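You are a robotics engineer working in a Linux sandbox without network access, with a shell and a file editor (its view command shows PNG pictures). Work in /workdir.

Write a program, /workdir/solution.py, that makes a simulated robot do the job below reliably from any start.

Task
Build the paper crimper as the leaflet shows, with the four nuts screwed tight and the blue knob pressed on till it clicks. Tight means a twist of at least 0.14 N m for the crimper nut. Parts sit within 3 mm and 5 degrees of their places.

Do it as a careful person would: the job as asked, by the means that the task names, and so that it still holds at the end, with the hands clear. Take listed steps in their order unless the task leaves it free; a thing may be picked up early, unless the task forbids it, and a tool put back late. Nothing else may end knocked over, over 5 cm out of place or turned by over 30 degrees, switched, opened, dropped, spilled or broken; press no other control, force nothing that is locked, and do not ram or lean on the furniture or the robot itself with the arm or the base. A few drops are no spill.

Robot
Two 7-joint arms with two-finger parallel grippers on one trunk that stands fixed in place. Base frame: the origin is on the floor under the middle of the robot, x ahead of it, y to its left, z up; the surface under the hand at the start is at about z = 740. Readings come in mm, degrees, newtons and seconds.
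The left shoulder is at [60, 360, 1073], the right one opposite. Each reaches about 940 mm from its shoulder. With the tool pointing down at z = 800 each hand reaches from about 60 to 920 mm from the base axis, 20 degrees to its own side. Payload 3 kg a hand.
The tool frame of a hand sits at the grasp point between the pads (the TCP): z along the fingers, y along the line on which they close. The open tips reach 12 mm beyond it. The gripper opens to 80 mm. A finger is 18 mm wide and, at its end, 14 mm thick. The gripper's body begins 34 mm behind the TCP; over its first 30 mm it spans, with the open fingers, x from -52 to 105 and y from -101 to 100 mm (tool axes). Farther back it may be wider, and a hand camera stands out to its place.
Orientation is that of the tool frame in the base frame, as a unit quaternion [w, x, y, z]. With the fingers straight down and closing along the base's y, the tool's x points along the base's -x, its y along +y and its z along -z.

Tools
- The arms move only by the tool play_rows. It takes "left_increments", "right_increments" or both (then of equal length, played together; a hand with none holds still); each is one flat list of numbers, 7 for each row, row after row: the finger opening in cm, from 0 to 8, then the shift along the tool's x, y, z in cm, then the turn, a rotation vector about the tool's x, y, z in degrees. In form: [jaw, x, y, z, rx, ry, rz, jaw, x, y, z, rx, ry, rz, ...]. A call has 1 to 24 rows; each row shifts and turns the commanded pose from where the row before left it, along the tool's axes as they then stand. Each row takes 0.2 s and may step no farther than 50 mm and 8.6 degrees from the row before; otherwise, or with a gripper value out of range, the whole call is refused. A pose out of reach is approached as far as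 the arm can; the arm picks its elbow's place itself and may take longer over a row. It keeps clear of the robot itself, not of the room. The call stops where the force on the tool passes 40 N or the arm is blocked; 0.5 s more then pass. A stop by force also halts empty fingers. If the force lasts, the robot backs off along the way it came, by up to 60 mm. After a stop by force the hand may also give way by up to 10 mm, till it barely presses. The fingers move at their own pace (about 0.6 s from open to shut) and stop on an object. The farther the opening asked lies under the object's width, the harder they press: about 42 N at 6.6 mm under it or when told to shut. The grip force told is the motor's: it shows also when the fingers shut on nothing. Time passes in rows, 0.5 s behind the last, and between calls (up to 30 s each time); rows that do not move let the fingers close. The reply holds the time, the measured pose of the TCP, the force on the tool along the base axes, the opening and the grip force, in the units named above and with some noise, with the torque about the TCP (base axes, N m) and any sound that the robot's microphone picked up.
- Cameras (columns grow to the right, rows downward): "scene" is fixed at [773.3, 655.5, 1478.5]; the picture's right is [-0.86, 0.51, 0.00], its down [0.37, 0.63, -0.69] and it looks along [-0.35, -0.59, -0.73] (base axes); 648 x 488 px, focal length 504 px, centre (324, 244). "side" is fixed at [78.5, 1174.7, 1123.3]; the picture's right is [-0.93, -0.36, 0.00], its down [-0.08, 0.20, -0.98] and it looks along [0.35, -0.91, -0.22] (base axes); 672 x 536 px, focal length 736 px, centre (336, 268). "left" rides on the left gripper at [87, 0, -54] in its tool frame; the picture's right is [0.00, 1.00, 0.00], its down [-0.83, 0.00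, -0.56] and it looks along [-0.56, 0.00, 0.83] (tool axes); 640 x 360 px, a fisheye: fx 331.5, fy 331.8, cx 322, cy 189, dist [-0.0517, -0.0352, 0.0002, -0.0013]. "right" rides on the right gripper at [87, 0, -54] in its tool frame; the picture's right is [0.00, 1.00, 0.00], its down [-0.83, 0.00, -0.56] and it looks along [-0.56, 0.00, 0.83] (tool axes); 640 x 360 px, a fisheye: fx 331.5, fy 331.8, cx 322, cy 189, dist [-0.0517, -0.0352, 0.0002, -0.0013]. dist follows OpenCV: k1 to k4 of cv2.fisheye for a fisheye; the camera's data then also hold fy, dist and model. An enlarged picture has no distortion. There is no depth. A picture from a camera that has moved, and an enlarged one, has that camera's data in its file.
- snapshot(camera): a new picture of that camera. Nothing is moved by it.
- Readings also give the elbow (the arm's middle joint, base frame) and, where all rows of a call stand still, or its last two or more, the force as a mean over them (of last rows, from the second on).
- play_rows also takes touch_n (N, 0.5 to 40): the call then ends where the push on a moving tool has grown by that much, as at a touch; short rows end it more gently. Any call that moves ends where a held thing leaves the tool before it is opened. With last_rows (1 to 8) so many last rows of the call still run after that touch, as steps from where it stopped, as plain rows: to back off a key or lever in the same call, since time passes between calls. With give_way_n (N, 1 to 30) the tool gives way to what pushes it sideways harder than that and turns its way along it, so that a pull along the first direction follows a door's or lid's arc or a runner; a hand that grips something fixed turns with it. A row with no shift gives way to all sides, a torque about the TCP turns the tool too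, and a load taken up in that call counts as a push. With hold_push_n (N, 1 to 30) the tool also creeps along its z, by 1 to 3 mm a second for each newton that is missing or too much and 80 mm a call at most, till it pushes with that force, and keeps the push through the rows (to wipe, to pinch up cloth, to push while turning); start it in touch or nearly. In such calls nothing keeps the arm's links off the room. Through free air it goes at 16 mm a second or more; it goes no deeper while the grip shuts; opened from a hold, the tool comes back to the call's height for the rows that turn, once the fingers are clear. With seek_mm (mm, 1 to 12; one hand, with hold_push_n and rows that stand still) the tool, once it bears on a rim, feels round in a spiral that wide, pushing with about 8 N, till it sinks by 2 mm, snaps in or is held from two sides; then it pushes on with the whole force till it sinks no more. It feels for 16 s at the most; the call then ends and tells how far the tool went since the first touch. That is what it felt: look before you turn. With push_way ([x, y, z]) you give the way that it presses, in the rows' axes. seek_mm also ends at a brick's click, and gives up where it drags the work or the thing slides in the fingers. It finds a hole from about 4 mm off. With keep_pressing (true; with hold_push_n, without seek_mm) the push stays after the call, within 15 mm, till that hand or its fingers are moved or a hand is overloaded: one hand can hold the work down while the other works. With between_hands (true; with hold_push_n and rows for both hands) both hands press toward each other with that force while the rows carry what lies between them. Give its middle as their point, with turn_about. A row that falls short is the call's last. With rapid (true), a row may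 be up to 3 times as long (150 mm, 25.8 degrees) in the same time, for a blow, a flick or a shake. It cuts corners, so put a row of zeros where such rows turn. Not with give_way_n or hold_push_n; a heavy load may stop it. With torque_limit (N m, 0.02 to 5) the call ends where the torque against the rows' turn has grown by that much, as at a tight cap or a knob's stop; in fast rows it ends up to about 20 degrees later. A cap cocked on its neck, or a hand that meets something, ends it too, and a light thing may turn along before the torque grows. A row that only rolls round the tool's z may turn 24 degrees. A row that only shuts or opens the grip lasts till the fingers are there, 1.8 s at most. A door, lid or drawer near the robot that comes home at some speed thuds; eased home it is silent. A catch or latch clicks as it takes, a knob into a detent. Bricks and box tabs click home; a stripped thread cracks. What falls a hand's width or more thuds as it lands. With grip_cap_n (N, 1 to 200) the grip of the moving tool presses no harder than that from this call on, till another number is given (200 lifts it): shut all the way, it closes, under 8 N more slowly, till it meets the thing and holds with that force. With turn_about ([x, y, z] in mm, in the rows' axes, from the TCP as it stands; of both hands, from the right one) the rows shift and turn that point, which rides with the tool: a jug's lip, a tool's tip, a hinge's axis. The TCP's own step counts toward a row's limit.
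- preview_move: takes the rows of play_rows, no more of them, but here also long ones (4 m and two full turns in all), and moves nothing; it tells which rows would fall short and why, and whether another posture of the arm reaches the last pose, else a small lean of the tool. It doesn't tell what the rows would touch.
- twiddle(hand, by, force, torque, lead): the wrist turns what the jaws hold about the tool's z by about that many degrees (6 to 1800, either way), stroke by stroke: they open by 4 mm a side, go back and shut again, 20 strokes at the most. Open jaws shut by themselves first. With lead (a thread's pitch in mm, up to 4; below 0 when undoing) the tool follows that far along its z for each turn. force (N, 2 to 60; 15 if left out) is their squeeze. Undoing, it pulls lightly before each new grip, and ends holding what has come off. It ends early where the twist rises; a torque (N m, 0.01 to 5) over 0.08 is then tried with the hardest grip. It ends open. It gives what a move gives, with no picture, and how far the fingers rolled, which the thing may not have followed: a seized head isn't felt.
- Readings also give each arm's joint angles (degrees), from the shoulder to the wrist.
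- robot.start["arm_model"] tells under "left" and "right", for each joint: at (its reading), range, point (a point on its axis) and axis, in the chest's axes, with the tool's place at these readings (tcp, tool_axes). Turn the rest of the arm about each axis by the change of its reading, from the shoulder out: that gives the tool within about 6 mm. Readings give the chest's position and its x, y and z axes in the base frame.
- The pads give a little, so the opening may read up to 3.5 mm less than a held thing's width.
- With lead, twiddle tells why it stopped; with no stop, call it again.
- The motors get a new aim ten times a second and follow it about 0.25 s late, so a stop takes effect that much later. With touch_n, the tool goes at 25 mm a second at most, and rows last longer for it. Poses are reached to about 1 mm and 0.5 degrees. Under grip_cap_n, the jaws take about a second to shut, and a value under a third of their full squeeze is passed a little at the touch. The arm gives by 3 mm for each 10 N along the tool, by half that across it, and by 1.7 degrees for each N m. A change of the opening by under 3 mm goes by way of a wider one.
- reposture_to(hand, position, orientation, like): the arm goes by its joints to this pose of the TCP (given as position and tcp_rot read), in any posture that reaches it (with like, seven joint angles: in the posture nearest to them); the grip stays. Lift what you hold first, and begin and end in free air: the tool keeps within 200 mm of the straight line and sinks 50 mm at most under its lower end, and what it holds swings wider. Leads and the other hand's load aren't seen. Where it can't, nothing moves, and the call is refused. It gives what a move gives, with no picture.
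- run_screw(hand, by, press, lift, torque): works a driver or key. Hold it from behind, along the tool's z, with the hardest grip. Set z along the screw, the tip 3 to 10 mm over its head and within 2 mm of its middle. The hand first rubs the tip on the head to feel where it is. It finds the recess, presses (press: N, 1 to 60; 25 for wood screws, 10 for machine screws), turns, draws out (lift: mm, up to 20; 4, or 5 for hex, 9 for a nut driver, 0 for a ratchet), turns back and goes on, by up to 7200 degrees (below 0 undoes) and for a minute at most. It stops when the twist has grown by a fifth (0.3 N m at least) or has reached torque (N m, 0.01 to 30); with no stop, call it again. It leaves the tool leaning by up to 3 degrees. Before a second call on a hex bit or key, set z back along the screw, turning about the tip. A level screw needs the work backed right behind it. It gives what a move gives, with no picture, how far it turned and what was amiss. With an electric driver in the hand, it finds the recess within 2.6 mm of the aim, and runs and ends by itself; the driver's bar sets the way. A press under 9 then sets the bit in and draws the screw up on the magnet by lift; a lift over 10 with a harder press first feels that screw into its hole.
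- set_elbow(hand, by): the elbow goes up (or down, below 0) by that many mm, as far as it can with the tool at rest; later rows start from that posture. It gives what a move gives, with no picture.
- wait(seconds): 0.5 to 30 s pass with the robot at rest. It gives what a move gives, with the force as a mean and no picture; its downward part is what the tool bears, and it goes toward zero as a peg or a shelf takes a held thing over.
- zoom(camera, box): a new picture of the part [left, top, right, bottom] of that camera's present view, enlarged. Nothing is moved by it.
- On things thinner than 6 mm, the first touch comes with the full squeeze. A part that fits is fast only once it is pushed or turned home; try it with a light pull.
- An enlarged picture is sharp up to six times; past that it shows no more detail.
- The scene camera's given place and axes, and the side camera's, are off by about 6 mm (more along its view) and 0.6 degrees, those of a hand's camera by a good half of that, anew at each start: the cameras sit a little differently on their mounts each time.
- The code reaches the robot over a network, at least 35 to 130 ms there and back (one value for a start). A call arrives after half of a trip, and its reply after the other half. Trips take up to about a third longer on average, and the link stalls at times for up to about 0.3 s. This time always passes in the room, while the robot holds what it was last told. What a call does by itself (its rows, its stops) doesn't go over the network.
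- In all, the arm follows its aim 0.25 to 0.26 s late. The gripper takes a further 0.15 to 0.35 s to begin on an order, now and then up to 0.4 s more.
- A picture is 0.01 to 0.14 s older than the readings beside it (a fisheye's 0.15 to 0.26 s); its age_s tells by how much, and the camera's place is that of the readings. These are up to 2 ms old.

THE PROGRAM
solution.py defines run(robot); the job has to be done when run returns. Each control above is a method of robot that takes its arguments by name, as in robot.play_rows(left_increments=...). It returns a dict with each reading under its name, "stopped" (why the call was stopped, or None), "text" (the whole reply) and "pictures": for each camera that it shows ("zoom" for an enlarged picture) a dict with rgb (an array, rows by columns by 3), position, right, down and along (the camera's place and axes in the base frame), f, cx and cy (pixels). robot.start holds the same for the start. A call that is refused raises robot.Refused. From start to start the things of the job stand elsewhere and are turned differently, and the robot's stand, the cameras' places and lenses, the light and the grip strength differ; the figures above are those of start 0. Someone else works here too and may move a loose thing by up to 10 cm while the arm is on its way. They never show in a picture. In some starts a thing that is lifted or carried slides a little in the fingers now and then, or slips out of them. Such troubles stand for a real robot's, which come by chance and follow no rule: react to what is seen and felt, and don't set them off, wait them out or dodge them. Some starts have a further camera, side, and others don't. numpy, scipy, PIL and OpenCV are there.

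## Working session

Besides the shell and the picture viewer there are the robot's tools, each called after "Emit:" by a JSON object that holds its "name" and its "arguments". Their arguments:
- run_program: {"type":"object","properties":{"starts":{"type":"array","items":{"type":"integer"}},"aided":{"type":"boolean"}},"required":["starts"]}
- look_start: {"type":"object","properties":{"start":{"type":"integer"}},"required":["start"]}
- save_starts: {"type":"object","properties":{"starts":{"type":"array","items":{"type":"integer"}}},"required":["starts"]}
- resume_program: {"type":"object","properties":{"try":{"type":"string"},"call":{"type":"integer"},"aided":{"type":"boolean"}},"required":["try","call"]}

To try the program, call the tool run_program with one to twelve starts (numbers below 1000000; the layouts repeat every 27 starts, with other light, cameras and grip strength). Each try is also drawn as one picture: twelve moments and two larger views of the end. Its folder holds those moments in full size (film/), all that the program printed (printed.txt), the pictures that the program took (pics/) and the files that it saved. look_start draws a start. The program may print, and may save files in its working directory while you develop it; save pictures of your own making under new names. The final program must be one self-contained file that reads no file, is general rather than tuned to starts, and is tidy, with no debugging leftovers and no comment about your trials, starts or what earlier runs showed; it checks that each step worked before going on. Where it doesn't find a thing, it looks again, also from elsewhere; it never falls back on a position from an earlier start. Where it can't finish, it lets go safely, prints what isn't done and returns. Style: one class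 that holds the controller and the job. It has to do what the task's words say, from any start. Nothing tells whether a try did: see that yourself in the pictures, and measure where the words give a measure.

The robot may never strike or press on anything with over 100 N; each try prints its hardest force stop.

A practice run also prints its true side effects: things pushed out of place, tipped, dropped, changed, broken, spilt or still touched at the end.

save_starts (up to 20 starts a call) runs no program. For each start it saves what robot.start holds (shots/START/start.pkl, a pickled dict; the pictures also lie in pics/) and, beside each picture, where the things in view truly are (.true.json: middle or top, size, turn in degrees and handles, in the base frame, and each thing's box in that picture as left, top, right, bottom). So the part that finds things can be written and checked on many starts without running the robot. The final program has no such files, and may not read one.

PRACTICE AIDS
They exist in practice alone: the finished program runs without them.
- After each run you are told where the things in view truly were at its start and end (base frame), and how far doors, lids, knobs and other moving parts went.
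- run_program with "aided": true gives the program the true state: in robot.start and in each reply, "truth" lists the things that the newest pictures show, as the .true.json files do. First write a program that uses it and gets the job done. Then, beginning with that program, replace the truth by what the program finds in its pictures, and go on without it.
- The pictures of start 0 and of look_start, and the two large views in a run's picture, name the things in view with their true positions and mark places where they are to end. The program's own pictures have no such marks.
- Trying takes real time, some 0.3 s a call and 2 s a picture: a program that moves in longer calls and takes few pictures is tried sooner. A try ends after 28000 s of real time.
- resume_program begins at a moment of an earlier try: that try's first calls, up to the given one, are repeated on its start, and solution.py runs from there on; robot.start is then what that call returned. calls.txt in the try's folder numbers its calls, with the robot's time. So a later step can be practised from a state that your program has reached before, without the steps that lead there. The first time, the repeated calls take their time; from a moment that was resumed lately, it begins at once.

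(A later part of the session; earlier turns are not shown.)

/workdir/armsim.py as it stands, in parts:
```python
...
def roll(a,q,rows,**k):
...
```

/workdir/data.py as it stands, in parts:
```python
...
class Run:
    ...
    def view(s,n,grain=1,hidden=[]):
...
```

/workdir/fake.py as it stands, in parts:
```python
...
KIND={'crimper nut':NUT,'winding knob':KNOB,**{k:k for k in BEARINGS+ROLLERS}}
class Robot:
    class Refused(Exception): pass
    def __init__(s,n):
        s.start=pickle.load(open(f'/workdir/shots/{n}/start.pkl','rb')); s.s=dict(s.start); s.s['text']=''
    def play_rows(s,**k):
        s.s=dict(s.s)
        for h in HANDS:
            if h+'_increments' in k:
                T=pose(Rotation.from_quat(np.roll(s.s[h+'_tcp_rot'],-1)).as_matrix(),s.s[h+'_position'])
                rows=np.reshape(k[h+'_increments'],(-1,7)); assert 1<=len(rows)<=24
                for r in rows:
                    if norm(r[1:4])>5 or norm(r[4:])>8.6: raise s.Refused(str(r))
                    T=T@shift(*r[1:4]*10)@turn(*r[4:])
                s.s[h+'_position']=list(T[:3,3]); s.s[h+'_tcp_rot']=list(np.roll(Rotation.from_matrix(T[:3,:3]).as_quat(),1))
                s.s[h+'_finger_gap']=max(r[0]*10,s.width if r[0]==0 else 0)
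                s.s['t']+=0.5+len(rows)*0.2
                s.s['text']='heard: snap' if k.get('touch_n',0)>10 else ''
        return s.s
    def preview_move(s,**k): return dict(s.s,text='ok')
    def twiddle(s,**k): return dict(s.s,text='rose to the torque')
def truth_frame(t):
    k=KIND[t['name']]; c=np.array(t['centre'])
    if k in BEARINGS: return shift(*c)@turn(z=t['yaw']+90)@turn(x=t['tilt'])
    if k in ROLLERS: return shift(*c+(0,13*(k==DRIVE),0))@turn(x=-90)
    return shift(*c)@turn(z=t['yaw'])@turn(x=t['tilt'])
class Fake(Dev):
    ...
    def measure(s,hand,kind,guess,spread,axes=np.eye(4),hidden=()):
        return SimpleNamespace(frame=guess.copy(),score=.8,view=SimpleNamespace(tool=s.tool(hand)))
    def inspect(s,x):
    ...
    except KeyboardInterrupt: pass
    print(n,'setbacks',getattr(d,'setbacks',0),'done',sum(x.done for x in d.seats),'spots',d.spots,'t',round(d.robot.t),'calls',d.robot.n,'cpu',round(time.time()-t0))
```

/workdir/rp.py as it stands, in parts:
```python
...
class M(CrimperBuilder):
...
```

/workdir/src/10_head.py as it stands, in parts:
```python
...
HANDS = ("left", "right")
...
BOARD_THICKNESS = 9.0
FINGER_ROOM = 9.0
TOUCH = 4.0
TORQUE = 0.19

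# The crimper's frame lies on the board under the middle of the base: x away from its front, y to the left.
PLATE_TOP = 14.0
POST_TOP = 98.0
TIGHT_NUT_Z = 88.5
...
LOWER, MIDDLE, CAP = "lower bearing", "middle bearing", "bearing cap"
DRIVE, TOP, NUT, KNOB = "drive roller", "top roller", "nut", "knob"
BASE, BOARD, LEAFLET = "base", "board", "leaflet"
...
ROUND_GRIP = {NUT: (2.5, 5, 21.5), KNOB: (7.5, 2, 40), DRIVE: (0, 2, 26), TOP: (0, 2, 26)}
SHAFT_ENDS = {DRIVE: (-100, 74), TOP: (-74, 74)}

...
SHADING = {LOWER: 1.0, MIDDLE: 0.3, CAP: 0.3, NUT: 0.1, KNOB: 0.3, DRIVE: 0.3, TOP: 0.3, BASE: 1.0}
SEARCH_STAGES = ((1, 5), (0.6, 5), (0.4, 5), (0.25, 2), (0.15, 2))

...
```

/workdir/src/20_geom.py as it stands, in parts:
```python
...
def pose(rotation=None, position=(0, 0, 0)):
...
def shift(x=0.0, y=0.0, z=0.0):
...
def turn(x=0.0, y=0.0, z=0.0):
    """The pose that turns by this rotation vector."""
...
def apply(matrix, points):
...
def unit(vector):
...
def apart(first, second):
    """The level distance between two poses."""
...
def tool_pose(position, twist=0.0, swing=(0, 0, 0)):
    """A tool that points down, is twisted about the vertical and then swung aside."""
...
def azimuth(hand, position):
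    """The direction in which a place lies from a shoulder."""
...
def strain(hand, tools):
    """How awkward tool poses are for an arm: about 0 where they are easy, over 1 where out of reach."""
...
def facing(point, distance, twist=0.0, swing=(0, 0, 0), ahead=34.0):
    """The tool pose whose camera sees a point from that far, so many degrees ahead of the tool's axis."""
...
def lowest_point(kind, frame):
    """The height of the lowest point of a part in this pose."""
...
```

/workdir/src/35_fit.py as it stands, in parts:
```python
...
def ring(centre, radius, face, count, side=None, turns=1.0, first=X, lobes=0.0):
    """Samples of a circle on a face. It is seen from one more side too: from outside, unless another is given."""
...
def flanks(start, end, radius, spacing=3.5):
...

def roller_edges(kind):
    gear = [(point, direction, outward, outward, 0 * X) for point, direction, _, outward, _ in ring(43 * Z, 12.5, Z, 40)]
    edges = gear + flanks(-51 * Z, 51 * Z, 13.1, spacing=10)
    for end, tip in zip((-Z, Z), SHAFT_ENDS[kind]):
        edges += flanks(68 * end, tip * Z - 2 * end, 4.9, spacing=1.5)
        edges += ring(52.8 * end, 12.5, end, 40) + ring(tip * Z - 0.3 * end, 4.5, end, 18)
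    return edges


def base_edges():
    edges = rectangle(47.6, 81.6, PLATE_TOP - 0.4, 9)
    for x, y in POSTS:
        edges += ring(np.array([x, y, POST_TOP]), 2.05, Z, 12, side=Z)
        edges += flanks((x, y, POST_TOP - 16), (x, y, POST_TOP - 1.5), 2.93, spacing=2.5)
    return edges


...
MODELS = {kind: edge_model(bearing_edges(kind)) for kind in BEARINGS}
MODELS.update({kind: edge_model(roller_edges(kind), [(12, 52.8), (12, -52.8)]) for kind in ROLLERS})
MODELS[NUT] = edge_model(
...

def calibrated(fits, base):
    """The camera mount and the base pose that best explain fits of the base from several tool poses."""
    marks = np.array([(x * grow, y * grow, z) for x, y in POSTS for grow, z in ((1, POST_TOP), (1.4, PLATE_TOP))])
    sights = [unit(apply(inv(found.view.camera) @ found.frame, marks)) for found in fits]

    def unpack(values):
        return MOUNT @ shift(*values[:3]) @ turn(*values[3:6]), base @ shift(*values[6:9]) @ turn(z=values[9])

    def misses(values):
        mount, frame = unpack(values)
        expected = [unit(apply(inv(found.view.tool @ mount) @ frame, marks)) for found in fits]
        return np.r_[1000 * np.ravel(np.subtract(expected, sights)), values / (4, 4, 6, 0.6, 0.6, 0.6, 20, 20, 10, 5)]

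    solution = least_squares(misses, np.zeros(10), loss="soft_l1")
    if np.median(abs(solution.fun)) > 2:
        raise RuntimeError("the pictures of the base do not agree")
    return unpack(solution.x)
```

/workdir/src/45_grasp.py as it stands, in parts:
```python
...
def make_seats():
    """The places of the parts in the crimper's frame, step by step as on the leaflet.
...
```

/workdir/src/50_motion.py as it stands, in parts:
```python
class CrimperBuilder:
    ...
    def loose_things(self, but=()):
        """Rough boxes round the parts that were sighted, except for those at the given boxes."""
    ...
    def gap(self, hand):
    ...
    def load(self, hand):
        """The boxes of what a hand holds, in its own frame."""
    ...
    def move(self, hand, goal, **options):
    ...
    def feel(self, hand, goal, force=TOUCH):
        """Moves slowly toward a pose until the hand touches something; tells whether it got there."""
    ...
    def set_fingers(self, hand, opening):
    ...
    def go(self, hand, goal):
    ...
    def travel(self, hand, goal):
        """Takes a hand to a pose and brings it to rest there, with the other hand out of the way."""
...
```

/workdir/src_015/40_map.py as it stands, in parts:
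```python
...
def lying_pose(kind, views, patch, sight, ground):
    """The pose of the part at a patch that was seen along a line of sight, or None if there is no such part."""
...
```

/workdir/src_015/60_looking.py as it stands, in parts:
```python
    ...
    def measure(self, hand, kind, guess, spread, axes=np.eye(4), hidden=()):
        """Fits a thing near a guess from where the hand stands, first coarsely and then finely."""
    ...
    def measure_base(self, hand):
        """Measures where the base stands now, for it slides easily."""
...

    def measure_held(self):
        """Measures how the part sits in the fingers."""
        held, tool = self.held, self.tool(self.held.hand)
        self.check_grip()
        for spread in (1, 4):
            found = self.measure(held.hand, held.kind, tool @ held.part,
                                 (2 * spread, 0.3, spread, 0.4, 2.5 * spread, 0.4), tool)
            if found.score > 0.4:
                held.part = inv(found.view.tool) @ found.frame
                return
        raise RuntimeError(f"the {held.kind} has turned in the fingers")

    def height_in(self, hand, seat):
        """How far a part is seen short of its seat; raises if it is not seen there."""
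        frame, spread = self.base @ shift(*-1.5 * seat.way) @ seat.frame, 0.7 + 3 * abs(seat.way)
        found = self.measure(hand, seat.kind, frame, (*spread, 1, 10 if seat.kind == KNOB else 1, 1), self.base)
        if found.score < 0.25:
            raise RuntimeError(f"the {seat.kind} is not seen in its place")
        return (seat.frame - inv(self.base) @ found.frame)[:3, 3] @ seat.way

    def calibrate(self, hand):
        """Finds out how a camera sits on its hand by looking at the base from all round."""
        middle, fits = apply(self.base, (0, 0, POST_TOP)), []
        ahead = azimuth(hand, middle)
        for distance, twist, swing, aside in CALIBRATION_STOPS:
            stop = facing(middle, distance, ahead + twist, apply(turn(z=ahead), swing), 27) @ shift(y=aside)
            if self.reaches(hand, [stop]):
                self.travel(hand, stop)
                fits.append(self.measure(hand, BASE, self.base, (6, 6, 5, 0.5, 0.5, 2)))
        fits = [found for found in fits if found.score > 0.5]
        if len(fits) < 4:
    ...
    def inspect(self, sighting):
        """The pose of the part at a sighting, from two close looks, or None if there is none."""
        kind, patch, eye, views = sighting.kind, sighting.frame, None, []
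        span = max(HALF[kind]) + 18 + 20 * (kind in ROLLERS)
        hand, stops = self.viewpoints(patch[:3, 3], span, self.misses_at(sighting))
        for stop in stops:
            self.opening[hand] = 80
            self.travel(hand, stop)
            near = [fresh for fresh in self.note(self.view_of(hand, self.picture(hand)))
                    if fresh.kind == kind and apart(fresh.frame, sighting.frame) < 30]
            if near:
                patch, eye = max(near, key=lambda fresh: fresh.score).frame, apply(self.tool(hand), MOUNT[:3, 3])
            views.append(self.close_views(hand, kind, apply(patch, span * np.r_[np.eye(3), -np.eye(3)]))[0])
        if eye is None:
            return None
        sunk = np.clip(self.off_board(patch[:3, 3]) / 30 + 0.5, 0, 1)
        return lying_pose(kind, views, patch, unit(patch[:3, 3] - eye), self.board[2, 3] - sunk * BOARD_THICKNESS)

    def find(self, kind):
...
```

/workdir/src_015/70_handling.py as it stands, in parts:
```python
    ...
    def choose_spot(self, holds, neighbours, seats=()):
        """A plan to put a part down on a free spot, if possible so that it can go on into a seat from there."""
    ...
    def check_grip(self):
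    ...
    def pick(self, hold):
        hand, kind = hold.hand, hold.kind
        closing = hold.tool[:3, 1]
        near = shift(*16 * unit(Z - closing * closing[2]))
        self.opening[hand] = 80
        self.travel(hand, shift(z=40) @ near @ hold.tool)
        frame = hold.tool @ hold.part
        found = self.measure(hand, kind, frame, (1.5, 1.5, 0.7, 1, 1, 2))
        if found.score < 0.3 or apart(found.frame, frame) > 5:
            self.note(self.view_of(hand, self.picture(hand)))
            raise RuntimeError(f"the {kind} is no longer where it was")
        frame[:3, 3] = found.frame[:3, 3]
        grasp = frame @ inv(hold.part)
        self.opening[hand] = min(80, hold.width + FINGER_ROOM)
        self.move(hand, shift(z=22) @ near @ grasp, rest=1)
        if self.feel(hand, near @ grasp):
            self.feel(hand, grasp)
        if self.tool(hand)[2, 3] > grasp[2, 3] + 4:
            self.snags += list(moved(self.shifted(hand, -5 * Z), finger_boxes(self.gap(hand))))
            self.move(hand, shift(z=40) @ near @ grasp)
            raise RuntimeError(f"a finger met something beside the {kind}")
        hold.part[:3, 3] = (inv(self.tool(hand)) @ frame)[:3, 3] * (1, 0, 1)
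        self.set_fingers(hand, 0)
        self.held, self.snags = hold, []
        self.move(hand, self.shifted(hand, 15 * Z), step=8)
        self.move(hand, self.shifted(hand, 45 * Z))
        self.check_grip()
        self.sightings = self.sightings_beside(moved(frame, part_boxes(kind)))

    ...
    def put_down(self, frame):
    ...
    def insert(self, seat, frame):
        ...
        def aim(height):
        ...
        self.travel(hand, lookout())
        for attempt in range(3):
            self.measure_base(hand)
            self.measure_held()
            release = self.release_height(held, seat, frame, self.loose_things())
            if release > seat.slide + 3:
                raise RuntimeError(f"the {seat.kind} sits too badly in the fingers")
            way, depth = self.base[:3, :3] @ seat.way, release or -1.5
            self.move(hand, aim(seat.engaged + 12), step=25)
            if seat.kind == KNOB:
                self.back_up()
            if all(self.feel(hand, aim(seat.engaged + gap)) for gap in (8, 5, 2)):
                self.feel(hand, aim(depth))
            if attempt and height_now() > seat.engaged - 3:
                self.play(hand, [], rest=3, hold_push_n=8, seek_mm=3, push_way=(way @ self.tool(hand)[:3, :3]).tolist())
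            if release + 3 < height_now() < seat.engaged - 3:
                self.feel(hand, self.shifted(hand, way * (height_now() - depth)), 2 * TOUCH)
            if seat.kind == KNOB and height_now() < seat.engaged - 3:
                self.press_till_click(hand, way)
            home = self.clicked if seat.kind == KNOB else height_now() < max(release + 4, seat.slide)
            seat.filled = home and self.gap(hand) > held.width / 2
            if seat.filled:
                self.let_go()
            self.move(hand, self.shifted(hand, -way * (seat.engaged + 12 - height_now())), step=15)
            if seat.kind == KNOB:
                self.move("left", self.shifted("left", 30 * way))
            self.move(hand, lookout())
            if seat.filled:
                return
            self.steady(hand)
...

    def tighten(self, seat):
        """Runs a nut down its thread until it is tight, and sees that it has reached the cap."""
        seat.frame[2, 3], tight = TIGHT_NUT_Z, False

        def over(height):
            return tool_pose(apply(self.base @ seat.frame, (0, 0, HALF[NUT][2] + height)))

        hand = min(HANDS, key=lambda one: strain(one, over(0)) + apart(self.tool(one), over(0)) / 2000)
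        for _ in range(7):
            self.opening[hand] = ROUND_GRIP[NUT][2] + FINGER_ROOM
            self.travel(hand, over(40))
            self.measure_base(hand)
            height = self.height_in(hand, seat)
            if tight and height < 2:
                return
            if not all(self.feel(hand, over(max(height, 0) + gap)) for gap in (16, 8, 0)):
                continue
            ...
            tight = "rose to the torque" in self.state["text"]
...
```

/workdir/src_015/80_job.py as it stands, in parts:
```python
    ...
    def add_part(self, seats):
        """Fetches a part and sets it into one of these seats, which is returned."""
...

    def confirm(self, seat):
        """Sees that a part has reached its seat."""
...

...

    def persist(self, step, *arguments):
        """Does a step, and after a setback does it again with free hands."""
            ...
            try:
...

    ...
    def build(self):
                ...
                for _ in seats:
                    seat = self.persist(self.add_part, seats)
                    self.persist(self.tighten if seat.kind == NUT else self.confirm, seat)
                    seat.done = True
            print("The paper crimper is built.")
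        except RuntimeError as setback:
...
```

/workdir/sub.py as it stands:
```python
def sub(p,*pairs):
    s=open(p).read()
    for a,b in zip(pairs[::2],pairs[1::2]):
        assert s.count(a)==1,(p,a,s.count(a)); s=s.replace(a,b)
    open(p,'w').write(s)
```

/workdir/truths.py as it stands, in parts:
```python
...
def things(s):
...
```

```bash
cd /workdir && python - <<'E'
from sub import sub
s=open('src/35_fit.py').read()
a=s.index('def roller_edges'); b=s.index('def base_edges')
s=s[:a]+'''def roller_edges(kind):
    def collar(z, radius, count):
        return [(point, along, outward, outward, 0 * X) for point, along, _, outward, _ in ring(z * Z, radius, Z, count)]

    edges = collar(43, 12.9, 40) + flanks(-51 * Z, 51 * Z, 13.4, spacing=10)
    for end, tip in zip((-1, 1), SHAFT_ENDS[kind]):
        edges += ring(53.3 * end * Z, 12.9, end * Z, 40) + collar(53.4 * end, 5, 24)
        edges += flanks(55 * end * Z, (tip - 2 * end) * Z, 5, spacing=2.5) + ring(tip * Z, 4.6, end * Z, 18)
    return edges


'''+s[b:]
s=s.replace('[(12, 52.8), (12, -52.8)]','[(12, 53.3), (12, -53.3)]')
open('src/35_fit.py','w').write(s)
sub('src/10_head.py','SHAFT_ENDS = {DRIVE: (-100, 74), TOP: (-74, 74)}','SHAFT_ENDS = {DRIVE: (-100.3, 74.3), TOP: (-74.3, 74.3)}')

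s=open('src/60_looking.py').read()
a=s.index('    def measure_held'); b=s.index('    def calibrate')
s=s[:a]+'''    def measure_held(self):
        """Measures how the part sits in the fingers, where it may have slid."""
        held, tool, fits = self.held, self.tool(self.held.hand), []
        self.check_grip()
        for spread in (1, 4):
            fits.append(self.measure(held.hand, held.kind, tool @ held.part,
                                     (2 * spread, 0.3, spread, 0.4, 2.5 * spread, 0.4), tool))
            if fits[0].score > 0.65:
                break
        found = fits[-1] if fits[-1].score > fits[0].score + 0.06 else fits[0]
        if found.score < 0.3:
            raise RuntimeError(f"the {held.kind} has turned in the fingers")
        held.part = inv(found.view.tool) @ found.frame

    def height_in(self, hand, seat):
        """How far a part is seen short of its seat. If no look shows it, the seat counts as empty again."""
        for twist, (expected, spread) in product((None, 0, 50, -50), ((2, 3), (14, 12))):
            middle = apply(self.base, seat.frame[:3, 3])
            if twist is not None:
                self.travel(hand, facing(middle, 200, azimuth(hand, middle) + twist))
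                self.measure_base(hand)
            found = self.measure(hand, seat.kind, self.base @ shift(*-expected * seat.way) @ seat.frame,
                                 (*0.7 + spread * abs(seat.way), 1, 10 if seat.kind == KNOB else 1, 1), self.base)
            offset = (inv(self.base) @ found.frame - seat.frame)[:3, 3]
            if found.score > SEEN[seat.kind] and offset @ seat.way < 4 and norm(np.cross(offset, seat.way)) < 4:
                return -offset @ seat.way
        seat.filled = False
        raise RuntimeError(f"the {seat.kind} is not seen in its place")

'''+s[b:]
s=s.replace('''        return lying_pose(kind, views, patch, unit(patch[:3, 3] - eye), self.board[2, 3] - sunk * BOARD_THICKNESS)
''','''        on_plate = all(abs((inv(self.base) @ patch)[:2, 3]) < (48, 82))
        ground = self.board[2, 3] - sunk * BOARD_THICKNESS + on_plate * PLATE_TOP
        return lying_pose(kind, views, patch, unit(patch[:3, 3] - eye), ground)
''')
open('src/60_looking.py','w').write(s)
E
cat > t_seen.py <<'E'
from rp import *
import collections
seats=[s for st in make_seats() for s in st]
R=collections.defaultdict(list)
for d in sorted(glob.glob('runs/01[45]_*')):
    base=None; cnt=collections.Counter()
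    for f in sorted(glob.glob(d+'/m*.pkl')):
        m=M(f)
        if m.m.kind==BASE: base=m.m.frame; continue
        if abs(max(m.m.spread[:3])-3.7)>.01: continue
        cnt[m.m.kind]+=1
        if cnt[m.m.kind]>3: continue
        base=m.m.axes; rel=inv(base)@m.m.guess
        nxt={LOWER:[MIDDLE],DRIVE:[TOP],MIDDLE:[CAP],CAP:[NUT],NUT:[],TOP:[],KNOB:[]}[m.m.kind]
        for kind in [m.m.kind]+nxt:
            seat=min((s for s in seats if s.kind==kind),key=lambda s:apart(s.frame,rel))
            fr=seat.frame.copy()
            if kind==NUT: fr[2,3]=88.5
            for expected,spread in ((2,3),(14,12)):
                r=m.measure(m.m.hand,kind,base@shift(*-expected*seat.way)@fr,(*0.7+spread*abs(seat.way),1,10 if kind==KNOB else 1,1),base)
                off=(inv(base)@r.frame-fr)[:3,3]
                R[kind,kind==m.m.kind,spread].append((r.score,-off@seat.way,norm(np.cross(off,seat.way))))
for k in sorted(R):
    a=np.array(R[k]); ok=(a[:,1]>-4)&(a[:,2]<4)
    print(k,len(a),'ok',ok.sum(),'scores',np.round(np.percentile(a[ok,0],[0,10,50,90,100]),2).tolist() if ok.any() else '','h',np.percentile(a[ok,1],[0,50,100]) if ok.any() else '')
E
sed -i 's/^SEARCH_STAGES = /# The least score at which a part counts as seen in its seat.\nSEEN = {LOWER: 0.4, MIDDLE: 0.4, CAP: 0.4, NUT: 0.35, KNOB: 0.35, DRIVE: 0.3, TOP: 0.3}\nSEARCH_STAGES = /' src/10_head.py; python t_seen.py
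```

```text
('bearing cap', False, 3) 17 ok 13 scores [0.29, 0.31, 0.35, 0.38, 0.4] h [-0.2  0.7  1.4]
('bearing cap', False, 12) 17 ok 5 scores [0.21, 0.25, 0.32, 0.36, 0.36] h [ 0.1  0.6 11.7]
('bearing cap', True, 3) 15 ok 15 scores [0.59, 0.61, 0.67, 0.69, 0.72] h [-0.5  0.4  9.4]
('bearing cap', True, 12) 15 ok 14 scores [0.24, 0.28, 0.64, 0.74, 0.74] h [-0.2  9.5 15. ]
('drive roller', True, 3) 9 ok 9 scores [0.47, 0.47, 0.5, 0.51, 0.51] h [-0.4  0.5  1.4]
('drive roller', True, 12) 9 ok 9 scores [0.45, 0.46, 0.5, 0.52, 0.53] h [-0.5  1.   1.4]
('knob', True, 3) 2 ok 2 scores [0.7, 0.7, 0.7, 0.7, 0.7] h [-0.8 -0.4  0.1]
('knob', True, 12) 2 ok 2 scores [0.7, 0.7, 0.71, 0.71, 0.72] h [-0.8 -0.4  0.1]
('lower bearing', True, 3) 25 ok 25 scores [0.58, 0.67, 0.7, 0.76, 0.81] h [-0.1  0.2  1.6]
('lower bearing', True, 12) 25 ok 25 scores [0.31, 0.34, 0.38, 0.72, 0.8] h [-0.1 10.9 14.8]
('middle bearing', False, 3) 25 ok 24 scores [0.17, 0.18, 0.24, 0.29, 0.33] h [-3.6 -0.1  2.6]
('middle bearing', False, 12) 25 ok 0 scores  h 
('middle bearing', True, 3) 17 ok 17 scores [0.64, 0.66, 0.72, 0.79, 0.8] h [-0.1  0.6  1.4]
('middle bearing', True, 12) 17 ok 17 scores [0.37, 0.41, 0.71, 0.76, 0.77] h [-0.2  0.5 10.1]
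('nut', False, 3) 15 ok 13 scores [0.08, 0.09, 0.13, 0.21, 0.23] h [-2.1  1.   2.6]
('nut', False, 12) 15 ok 12 scores [0.1, 0.14, 0.25, 0.31, 0.32] h [-1.1 21.5 22.7]
('nut', True, 3) 18 ok 18 scores [0.54, 0.56, 0.62, 0.67, 0.72] h [1.7 5.1 7.8]
('nut', True, 12) 18 ok 18 scores [0.55, 0.58, 0.64, 0.72, 0.76] h [1.7 5.2 7.9]
('top roller', False, 3) 9 ok 0 scores  h 
('top roller', False, 12) 9 ok 0 scores  h 
('top roller', True, 3) 7 ok 7 scores [0.41, 0.42, 0.43, 0.44, 0.45] h [0.1 1.3 2.4]
('top roller', True, 12) 7 ok 7 scores [0.34, 0.39, 0.44, 0.45, 0.47] h [-0.2  1.4  6.6]
```

```bash
cd /workdir && python - <<'E'
from sub import sub
sub('src/10_head.py','SEEN = {LOWER: 0.4, MIDDLE: 0.4, CAP: 0.4, NUT: 0.35, KNOB: 0.35, DRIVE: 0.3, TOP: 0.3}','SEEN = {LOWER: 0.48, MIDDLE: 0.48, CAP: 0.48, NUT: 0.38, KNOB: 0.4, DRIVE: 0.33, TOP: 0.33}')
s=open('src/60_looking.py').read()
a=s.index('    def height_in'); b=s.index('    def calibrate')
s=s[:a]+'''    def height_in(self, hand, seat):
        """How far a part is seen short of its seat. If no look shows it, the seat counts as empty again."""
        spread = (*0.7 + 3 * abs(seat.way), 1, 10 if seat.kind == KNOB else 1, 1)
        for twist in (None, 0, 50, -50):
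            if twist is not None:
                middle = apply(self.base, seat.frame[:3, 3])
                self.travel(hand, facing(middle, 200, azimuth(hand, middle) + twist))
                self.measure_base(hand)
            for height in np.arange(2, min(seat.engaged, 30) + 8, 8):
                found = self.measure(hand, seat.kind, self.base @ shift(*-height * seat.way) @ seat.frame, spread, self.base)
                miss = (seat.frame - inv(self.base) @ found.frame)[:3, 3]
                if found.score > SEEN[seat.kind] and miss @ seat.way > -4 and norm(np.cross(miss, seat.way)) < 4:
                    return miss @ seat.way
        seat.filled = False
        raise RuntimeError(f"the {seat.kind} is not seen in its place")

'''+s[b:]
open('src/60_looking.py','w').write(s)

sub('src/70_handling.py',
'''        self.held, self.snags = hold, []
''','''        self.held, self.snags, hold.origin = hold, [], frame
''',
'''            seat.filled = home and self.gap(hand) > held.width / 2
''','''            # A part that slips from the fingers here may well drop into its seat; a look will tell.
            seat.filled = home or self.gap(hand) < held.width / 2
''',
'''            self.move(hand, aim(seat.engaged + 12), step=25)
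''','''            self.move(hand, aim(seat.engaged + 12), step=15)
''')
s=open('src/70_handling.py').read()
a=s.index('    def tighten')
s=s[:a]+'''    def over(self, seat, height):
        """The tool pose that points down at a seated part from this far above its top."""
        top = -lowest_point(seat.kind, pose(seat.frame[:3, :3]))
        return tool_pose(apply(self.base, seat.frame[:3, 3] + (top + height) * Z))

    def hand_for(self, tool):
        return min(HANDS, key=lambda hand: strain(hand, tool) + apart(self.tool(hand), tool) / 2000)

    def settle(self, seat):
        """Sees that a part has reached its seat, and nudges it down with the fingertips where it hangs."""
        hand = min(HANDS, key=lambda one: apart(self.tool(one), self.base @ seat.frame))
        self.set_fingers(hand, 80)
        height = self.height_in(hand, seat)
        if height < 3:
            return
        if seat.kind != KNOB:
            hand = self.hand_for(self.over(seat, 0))
            self.opening[hand] = 0
            self.travel(hand, self.over(seat, POST_TOP + 35 - seat.frame[2, 3]))
            self.feel(hand, self.over(seat, 11), 2 * TOUCH)
            self.move(hand, self.over(seat, POST_TOP + 35 - seat.frame[2, 3]), step=15)
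        raise RuntimeError(f"the {seat.kind} has not reached its place")

    def tighten(self, seat):
        """Runs a nut down its thread until it is tight, and sees that it has reached the cap."""
        seat.frame[2, 3], tight = TIGHT_NUT_Z, False
        hand = self.hand_for(self.over(seat, 0))
        for torque in TORQUES:
            self.opening[hand] = ROUND_GRIP[NUT][2] + FINGER_ROOM
            self.travel(hand, self.over(seat, 40))
            self.measure_base(hand)
            height = max(0, self.height_in(hand, seat) - 1)
            if tight and height < 2:
                return
            self.go(hand, self.over(seat, 40))
            if all(self.feel(hand, self.over(seat, height + gap)) for gap in (16, 8, 0)):
                self.state = self.robot.twiddle(hand=hand, by=1800, force=15, torque=torque, lead=1.0)
                tight = "rose to the torque" in self.state["text"]
        raise RuntimeError("a nut does not get tight")
'''
open('src/70_handling.py','w').write(s)
sub('src/10_head.py','TORQUE = 0.19\n','''# The twist asked of a nut, turn by turn of the job; a weak grip may slip before the first is reached.
TORQUES = 5 * (0.19,) + 4 * (0.165,)
''')
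s=open('src/80_job.py').read()
a=s.index('    def confirm'); b=s.index('    def persist')
s=s[:a]+'''    def fill(self, seats):
        """Gets one more part of a step into its seat and checks it there."""
        seat = next((one for one in seats if one.filled and not one.done), None) or self.add_part(seats)
        if seat.kind == NUT:
            self.tighten(seat)
        else:
            self.settle(seat)
        seat.done = True

    def free_hands(self):
        """Puts down whatever is still held after a setback: on a free spot, or else where it lay."""
        if self.held and self.gap(self.held.hand) < 3:
            self.held = None
        if self.held:
            self.held.reached = True
            plan = self.choose_spot([self.held], self.loose_things())
            self.put_down(plan[2] if plan else self.held.origin)

'''+s[b:]
s=s.replace('''                    seat = self.persist(self.add_part, seats)
                    self.persist(self.tighten if seat.kind == NUT else self.confirm, seat)
                    seat.done = True
''','''                    self.persist(self.fill, seats)
''')
open('src/80_job.py','w').write(s)

# fake robot with a real arm
s=open('fake.py').read()
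a=s.index('class Robot:'); b=s.index('def truth_frame')
s=s[:a]+'''os.chdir('/workdir'); from armsim import step as ik_step, Arm; os.chdir('/tmp/fake')
class Robot:
    class Refused(Exception): pass
    def __init__(s,n):
        s.start=pickle.load(open(f'/workdir/shots/{n}/start.pkl','rb')); s.s=dict(s.start); s.s['text']=''
        s.arm={h:Arm(s.start['arm_model'][h],np.array(s.start['chest position'])) for h in HANDS}
        s.q={h:np.array(s.start[h+'_joint angles']) for h in HANDS}
        s.wall=[t for t in things(n) if 'base' in t['name']][0]['centre'][1]-618; s.worst=(999,0); s.short=0; s.rep=0; s.dev=0; s.left=0; s.width=0; s.q4=0
        for h in HANDS: s.put(h,s.q[h])
    def put(s,h,q):
        s.q[h]=q; p,R,P,A=s.arm[h].fk(q); s.s=dict(s.s)
        s.s[h+'_position']=list(p); s.s[h+'_tcp_rot']=list(np.roll(Rotation.from_matrix(R).as_quat(),1)); s.s[h+'_joint angles']=list(q); s.s[h+'_elbow']=list(P[3])
        if h=='right': s.worst=min(s.worst,(round(P[3][1]-s.wall-130),round(s.s['t'])))
        else: s.left=max(s.left,round(P[3][1]))
    def run(s,h,rows,real):
        q=s.q[h]; p,R,_,_=s.arm[h].fk(q); T=pose(R,p); short=[]
        for i,r in enumerate(np.reshape(rows,(-1,7))):
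            if real and (norm(r[1:4])>5 or norm(r[4:])>8.6): raise s.Refused(str(r))
            n=int(max(1,np.ceil(norm(r[1:4])/5),np.ceil(norm(r[4:])/8.6)))
            for j in range(1,n+1):
                U=T@shift(*r[1:4]*10*j/n)@turn(*r[4:]*j/n); q,e=ik_step(s.arm[h],q,U[:3,3],U[:3,:3])
                if real: s.put(h,q)
            T=U
            if e>0.002: short.append(i+1)
        return short,q
    def play_rows(s,**k):
        for h in HANDS:
            if h+'_increments' in k:
                rows=np.reshape(k[h+'_increments'],(-1,7)); assert 1<=len(rows)<=24
                short,q=s.run(h,rows,True); s.s=dict(s.s); s.short+=bool(short)
                s.s[h+'_finger_gap']=max(rows[-1][0]*10,s.width if rows[-1][0]==0 else 0)
                s.s['t']+=0.5+len(rows)*0.2
                s.s['text']='heard: snap' if k.get('touch_n',0)>10 else f'short {h} {short} {q}' if short else f'ELBOW {h} {q} {np.array(s.s[h+"_position"])}' if abs(q[2])>45 else ''
        return s.s
    def preview_move(s,**k):
        (key,rows),=k.items(); assert len(rows)<=24*7
        short,q=s.run(key[:-11],rows,False)
        return dict(s.s,text=f'fall short {short} of {len(rows)//7} {q}' if short else 'ok')
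    def reposture_to(s,hand,position,orientation,like):
        R=Rotation.from_quat(np.roll(orientation,-1)).as_matrix(); a=s.arm[hand]
        q,e=ik_step(a,np.clip(like,*a.lim.T),np.array(position),R)
        if e>0.001: raise s.Refused('no posture')
        s.dev=max(s.dev,round(norm(a.fk((q+s.q[hand])/2)[0]-position))); s.rep+=1
        s.put(hand,q); s.s['t']+=1.8; s.s['text']=''; return s.s
    def twiddle(s,hand,**k):
        q=s.q[hand].copy(); q[6]=np.random.choice([-205,115,0]); s.put(hand,q)
        return dict(s.s,text='rose to the torque')
'''+s[b:]
s=s.replace("'cpu',round(time.time()-t0))","'cpu',round(time.time()-t0),'wall',d.robot.r.worst,'left',d.robot.r.left,'short',d.robot.r.short,'rep',d.robot.r.rep,'dev',d.robot.r.dev,flush=True)")
s=s.replace("return SimpleNamespace(frame=guess.copy(),score=.8,","return SimpleNamespace(frame=guess.copy(),score=.8,")
open('fake.py','w').write(s)
E
time python fake.py 15 18
```

```text
The paper crimper is built.
15 setbacks 0 done 13 spots 1 t 714 calls 596 cpu 12 wall (120, 63) left 444 short 0 rep 46 dev 39
The paper crimper is built.
18 setbacks 0 done 13 spots 2 t 689 calls 589 cpu 11 wall (61, 646) left 423 short 0 rep 31 dev 46
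real	0m24.211s
user	0m24.150s
sys	0m0.208s
```

```bash
cd /workdir && python - <<'E'
from sub import sub
sub('fake.py',"""        s.dev=max(s.dev,round(norm(a.fk((q+s.q[hand])/2)[0]-position))); s.rep+=1
        s.put(hand,q); s.s['t']+=1.8; s.s['text']=''; return s.s""","""        dev=round(norm(a.fk((q+s.q[hand])/2)[0]-position)); s.dev=max(s.dev,dev); s.rep+=1; tx=f'DEV {dev} {hand} {np.array(position)} {s.q[hand]} {q}' if dev>8 else ''
        s.put(hand,q); s.s['t']+=1.8; s.s['text']=tx; return s.s""")
E
(python fake.py $(seq 0 13) > /tmp/f1.txt & python fake.py $(seq 14 26) > /tmp/f2.txt; wait); cat /tmp/f1.txt /tmp/f2.txt | grep -v built; grep -h DEV /tmp/fake/log*.txt | sort -k6,6nr | cut -c1-200 | sort -t'V' -k2,2nr | head -20
```

```text
0 setbacks 0 done 13 spots 0 t 637 calls 547 cpu 10 wall (173, 212) left 404 short 0 rep 36 dev 8
1 setbacks 0 done 13 spots 1 t 634 calls 554 cpu 10 wall (67, 272) left 434 short 0 rep 38 dev 6
2 setbacks 0 done 13 spots 0 t 641 calls 552 cpu 9 wall (-113, 597) left 427 short 0 rep 42 dev 192
3 setbacks 0 done 13 spots 1 t 677 calls 578 cpu 11 wall (112, 472) left 435 short 0 rep 38 dev 102
4 setbacks 0 done 13 spots 0 t 636 calls 545 cpu 9 wall (22, 590) left 432 short 0 rep 39 dev 65
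5 setbacks 0 done 13 spots 1 t 657 calls 562 cpu 12 wall (176, 266) left 411 short 0 rep 40 dev 21
6 setbacks 0 done 13 spots 0 t 611 calls 534 cpu 10 wall (253, 571) left 409 short 0 rep 33 dev 6
7 setbacks 0 done 13 spots 1 t 704 calls 591 cpu 11 wall (88, 347) left 421 short 0 rep 47 dev 8
8 setbacks 0 done 13 spots 0 t 590 calls 521 cpu 11 wall (95, 543) left 421 short 0 rep 31 dev 12
9 setbacks 0 done 13 spots 0 t 628 calls 543 cpu 11 wall (260, 198) left 415 short 0 rep 40 dev 5
10 setbacks 0 done 13 spots 1 t 680 calls 581 cpu 11 wall (113, 110) left 421 short 0 rep 42 dev 4
11 setbacks 0 done 13 spots 0 t 695 calls 572 cpu 11 wall (161, 574) left 414 short 0 rep 55 dev 5
12 setbacks 0 done 13 spots 1 t 728 calls 603 cpu 13 wall (104, 526) left 428 short 0 rep 47 dev 5
13 setbacks 0 done 13 spots 1 t 672 calls 573 cpu 14 wall (112, 220) left 441 short 0 rep 40 dev 6
14 setbacks 0 done 13 spots 0 t 656 calls 559 cpu 10 wall (92, 359) left 447 short 0 rep 40 dev 6
15 setbacks 0 done 13 spots 1 t 686 calls 582 cpu 11 wall (120, 63) left 430 short 0 rep 42 dev 39
16 setbacks 0 done 13 spots 0 t 634 calls 545 cpu 10 wall (97, 455) left 424 short 0 rep 36 dev 13
17 setbacks 0 done 13 spots 1 t 687 calls 580 cpu 11 wall (119, 111) left 412 short 0 rep 46 dev 25
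18 setbacks 0 done 13 spots 2 t 688 calls 588 cpu 12 wall (61, 646) left 406 short 0 rep 31 dev 46
19 setbacks 0 done 13 spots 0 t 576 calls 514 cpu 10 wall (184, 524) left 425 short 0 rep 28 dev 18
20 setbacks 0 done 13 spots 0 t 673 calls 564 cpu 11 wall (158, 68) left 427 short 0 rep 50 dev 24
21 setbacks 0 done 13 spots 0 t 672 calls 562 cpu 9 wall (67, 625) left 441 short 0 rep 51 dev 36
22 setbacks 0 done 13 spots 0 t 611 calls 533 cpu 10 wall (221, 107) left 417 short 0 rep 33 dev 5
23 setbacks 0 done 13 spots 0 t 598 calls 528 cpu 10 wall (215, 199) left 403 short 0 rep 35 dev 7
24 setbacks 0 done 13 spots 0 t 686 calls 571 cpu 10 wall (-17, 635) left 430 short 0 rep 49 dev 284
25 setbacks 0 done 13 spots 0 t 636 calls 547 cpu 10 wall (153, 587) left 415 short 0 rep 40 dev 12
26 setbacks 0 done 13 spots 0 t 633 calls 546 cpu 11 wall (209, 575) left 412 short 0 rep 39 dev 6
[ 542  638.7]    text reposture_to DEV 284 right [ 432. -186.  900.] [ -85.   63.   88.  159. -103.   43.  111.] [ 80.  -7. -65. 168. -24. -11.  65.]
[ 523  593.2]    text reposture_to DEV 192 right [437. -98. 900.] [ -65.   51.   84.  151. -104.   33.  119.] [ 45.   5. -24. 156. -57. -15.  98.]
[ 186  218.7]    text reposture_to DEV 102 right [309.  84. 900.] [-60. -16. 125. 137. -10.  33.  25.] [ 87.  10. -22. 136. -26.  36.  36.]
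[ 527  601.0]    text reposture_to DEV 99 right [ 498. -167.  900.] [-77.  66.  75. 148. -11.  19.  91.] [-37.  15.  46. 142.  75.  51.  34.]
[ 519  593.8]    text reposture_to DEV 65 right [ 569. -244.  869.] [-66.  43.  68. 139.  19.  18.  40.] [-18.  18.  22. 134.  68.  40.   8.]
[ 564  649.7]    text reposture_to DEV 46 right [492. -88. 900.] [-50.  34.  77. 149.  24.   1.  64.] [-15.  10.  46. 141.  80.  22.  25.]
[ 209  248.7]    text reposture_to DEV 39 left [ 400.  480. 1020.] [-89. -66.  62. 151.  54.  81. -63.] [-42. -32.  23. 156.  15.  55. -31.]
[ 538  632.9]    text reposture_to DEV 36 right [ 490. -224.  866.] [-57.  19.  64. 148.  70.  30. -13.] [ 17.   9. -10. 146.  83.  46. -17.]
[ 546  646.5]    text reposture_to DEV 36 right [ 498. -267.  882.] [ 53.  28. -62. 139.  83.  87.  24.] [-15.  14.   8. 140.  69.  65.  29.]
[ 544  642.6]    text reposture_to DEV 31 right [ 467. -229.  900.] [ 92. -43. -97. 160. -14.   9.  66.] [ 80.  -6. -69. 154.  74.  33.   4.]
[ 555  647.0]    text reposture_to DEV 25 right [550. -43. 900.] [-13.  23.  45. 129.  75.  19. -10.] [ 35.  17.  -6. 128.  88.  34. -14.]
[ 483  556.6]    text reposture_to DEV 24 left [381. 236. 900.] [-34. -29.  64. 163.  44.  39. -13.] [ 17. -16.   4. 166.   2.  30.  16.]
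[ 116  133.6]    text reposture_to DEV 21 left [440. 127. 840.] [ 91.  22. -47. 141. -39.  40. -39.] [ 40.  16.   3. 139. -56.  52. -28.]
[ 486  531.7]    text reposture_to DEV 18 right [ 617. -405.  851.] [-50.  27.  43. 132.  38.  17. -22.] [-14.  21.   7. 129.  63.  28. -37.]
[ 529  603.5]    text reposture_to DEV 18 right [ 498. -167.  882.] [-37.  19.  45. 141.  74.  49.  32.] [ 14.  14.  -7. 140.  83.  61.  30.]
[ 236  285.3]    text reposture_to DEV 16 left [419. 215. 916.] [-29. -18.  55. 157.  25.  36.   4.] [ 25. -11.  -4. 158.  -1.  33.  23.]
[ 201  233.7]    text reposture_to DEV 13 left [265. 219. 901.] [-13. -34.  49. 168.  38.  63.  -0.] [ 29. -25.  -0. 171.  12.  53.  20.]
[ 497  550.9]    text reposture_to DEV 12 right [ 673. -248.  849.] [-23.  32.  33. 120.  47.  18. -34.] [  3.  28.   5. 118.  67.  28. -45.]
[ 519  591.0]    text reposture_to DEV 12 right [ 683. -350.  849.] [-39.  35.  38. 122.  28.  16. -16.] [-15.  29.  15. 119.  54.  24. -33.]
[ 566  653.4]    text reposture_to DEV 11 right [ 498. -167.  882.] [-29.  17.  37. 141.  76.  51.  32.] [ 13.  14.  -6. 140.  83.  61.  30.]
```

```bash
cd /workdir; ls; wc -l src/*.py; cat mk.sh; cat src/10_head.py
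```

```text
armsim.py
cal0.py
calls.py
data.py
dev.py
dev_collect.py
exp1.py
exp2.py
fake.py
grid.py
kin0.py
lg.sh
lib0.py
lib1.py
log.txt
mk.sh
mont.py
pics
rp.py
runs
shots
show_truth.py
solution.py
src
src_015
start0
sub.py
t1.py
t2.py
t3.py
t4.py
t5.py
t6.py
t_big.py
t_cal.py
t_cal2.py
t_cal3.py
t_col.py
t_dbg.py
t_find.py
t_fit.py
t_gear.py
t_kin.py
t_list.py
t_map.py
t_one.py
t_par.py
t_par2.py
t_res.py
t_roll.py
t_seen.py
t_sheet.py
t_spot.py
t_stand.py
t_wall.py
tab.py
truths.py
v
vis0.py
   73 src/10_head.py
  200 src/20_geom.py
   45 src/30_view.py
  201 src/35_fit.py
  113 src/40_map.py
   46 src/45_grasp.py
  163 src/50_motion.py
  188 src/60_looking.py
  247 src/70_handling.py
   79 src/80_job.py
 1355 total
#!/bin/bash
# mk.sh            -> clean solution.py ; mk.sh dev "OPTS" -> with harness
cd /workdir
cat src/[1-8]*.py > solution.py
if [ "$1" = dev ]; then echo -e "\nKEEP=True; SKIP_TIGHTEN=0; MAX_SETBACKS=8; MAX_T=1e9; $2" >> solution.py; cat dev.py >> solution.py; fi
python -c "import ast;ast.parse(open('solution.py').read())"; wc -l solution.py
"""Builds the paper crimper shown on the leaflet.

The hand cameras are calibrated on the four posts. Every part is then found by its colour, measured
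by fitting its edges, picked with a grasp that clears everything known, measured again in the
fingers and set in its place under a force guard. A part that lies wrongly or out of reach is first
stood upright on a free spot. Lengths are in mm and angles in degrees; a pose is a 4 x 4 matrix.
"""
from contextlib import suppress
from itertools import islice, product
from types import SimpleNamespace

import cv2
import numpy as np
from numpy.linalg import inv, norm
from scipy.optimize import least_squares
from scipy.spatial.transform import Rotation

HANDS = ("left", "right")
OTHER = {"left": "right", "right": "left"}
SIDE = {"left": 1, "right": -1}

TABLE_Z = 740.0
BOARD_THICKNESS = 9.0
FINGER_ROOM = 9.0
TOUCH = 4.0
# The twist asked of a nut, turn by turn of the job; a weak grip may slip before the first is reached.
TORQUES = 5 * (0.19,) + 4 * (0.165,)

# The crimper's frame lies on the board under the middle of the base: x away from its front, y to the left.
PLATE_TOP = 14.0
POST_TOP = 98.0
TIGHT_NUT_Z = 88.5
POST_X, POST_Y = 25.0, 62.0
POSTS = [(x, y) for y in (POST_Y, -POST_Y) for x in (POST_X, -POST_X)]
# The board bears four forks for the rollers, and a wall stands to its right.
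FORKS = list(product((-40, -110), (-174, -296)))
WALL_Y = -610.0

# A bearing's frame has x along its length and z up; round parts have z along their axis.
LOWER, MIDDLE, CAP = "lower bearing", "middle bearing", "bearing cap"
DRIVE, TOP, NUT, KNOB = "drive roller", "top roller", "nut", "knob"
BASE, BOARD, LEAFLET = "base", "board", "leaflet"
BEARINGS, ROLLERS = (LOWER, MIDDLE, CAP), (DRIVE, TOP)
HALF = {LOWER: (35, 8, 12), MIDDLE: (35, 8, 13.5), CAP: (35, 8, 8), NUT: (11, 11, 7.5),
        KNOB: (20.5, 20.5, 15.5), DRIVE: (13, 13, 52), TOP: (13, 13, 52)}
BEVEL = 0.15
NOTCHED_FACES = {LOWER: (1,), MIDDLE: (1, -1), CAP: (-1,)}
ROUND_OUTLINE = {NUT: [(7, -7.5), (10.5, -2.5), (10.5, 7.5)], KNOB: [(10, -15.5), (20, -0.5), (20, 15.5)],
                 DRIVE: [(13, -52), (13, 52)], TOP: [(13, -52), (13, 52)]}
FOOTPRINT = {LOWER: (35, 9), MIDDLE: (35, 9), CAP: (35, 9), NUT: (10, 10), KNOB: (19, 19),
             DRIVE: (48, 12), TOP: (48, 12)}
# Where round parts are held: the height on the axis, how far the TCP stays behind that, and the width.
ROUND_GRIP = {NUT: (2.5, 5, 21.5), KNOB: (7.5, 2, 40), DRIVE: (0, 2, 26), TOP: (0, 2, 26)}
SHAFT_ENDS = {DRIVE: (-100.3, 74.3), TOP: (-74.3, 74.3)}

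# Log red, green and blue are mixed into brightness, redness and yellowness.
FEATURE_MIX = np.float32([[1 / 3, 1, 0.5], [1 / 3, -1, 0.5], [1 / 3, 0, -1]])
FAINT_EDGE = 0.02
# How much brightness counts beside colour for the edges of a thing.
SHADING = {LOWER: 1.0, MIDDLE: 0.3, CAP: 0.3, NUT: 0.1, KNOB: 0.3, DRIVE: 0.3, TOP: 0.3, BASE: 1.0}
# The least score at which a part counts as seen in its seat.
SEEN = {LOWER: 0.48, MIDDLE: 0.48, CAP: 0.48, NUT: 0.38, KNOB: 0.4, DRIVE: 0.33, TOP: 0.33}
SEARCH_STAGES = ((1, 5), (0.6, 5), (0.4, 5), (0.25, 2), (0.15, 2))

SURVEY_STOPS = (("right", 680, -280), ("right", 360, -280), ("left", 680, 380), ("left", 360, 380),
                ("left", 360, 60), ("left", 680, 60))
SURVEY_SHIFTS = ((0, 0), (-50, 90), (40, -90))
# Distance, twist, swing and sideways shift of the poses from which a camera is calibrated.
CALIBRATION_STOPS = ((240, 0, (0, 0, 0), 80), (240, 0, (0, 0, 0), -80), (190, 70, (0, 0, 0), 0),
                     (190, 0, (25, 0, 0), 0), (190, 0, (-25, 0, 0), 0), (190, -70, (0, 0, 0), 0),
                     (170, 0, (0, -12, 0), 0))
```

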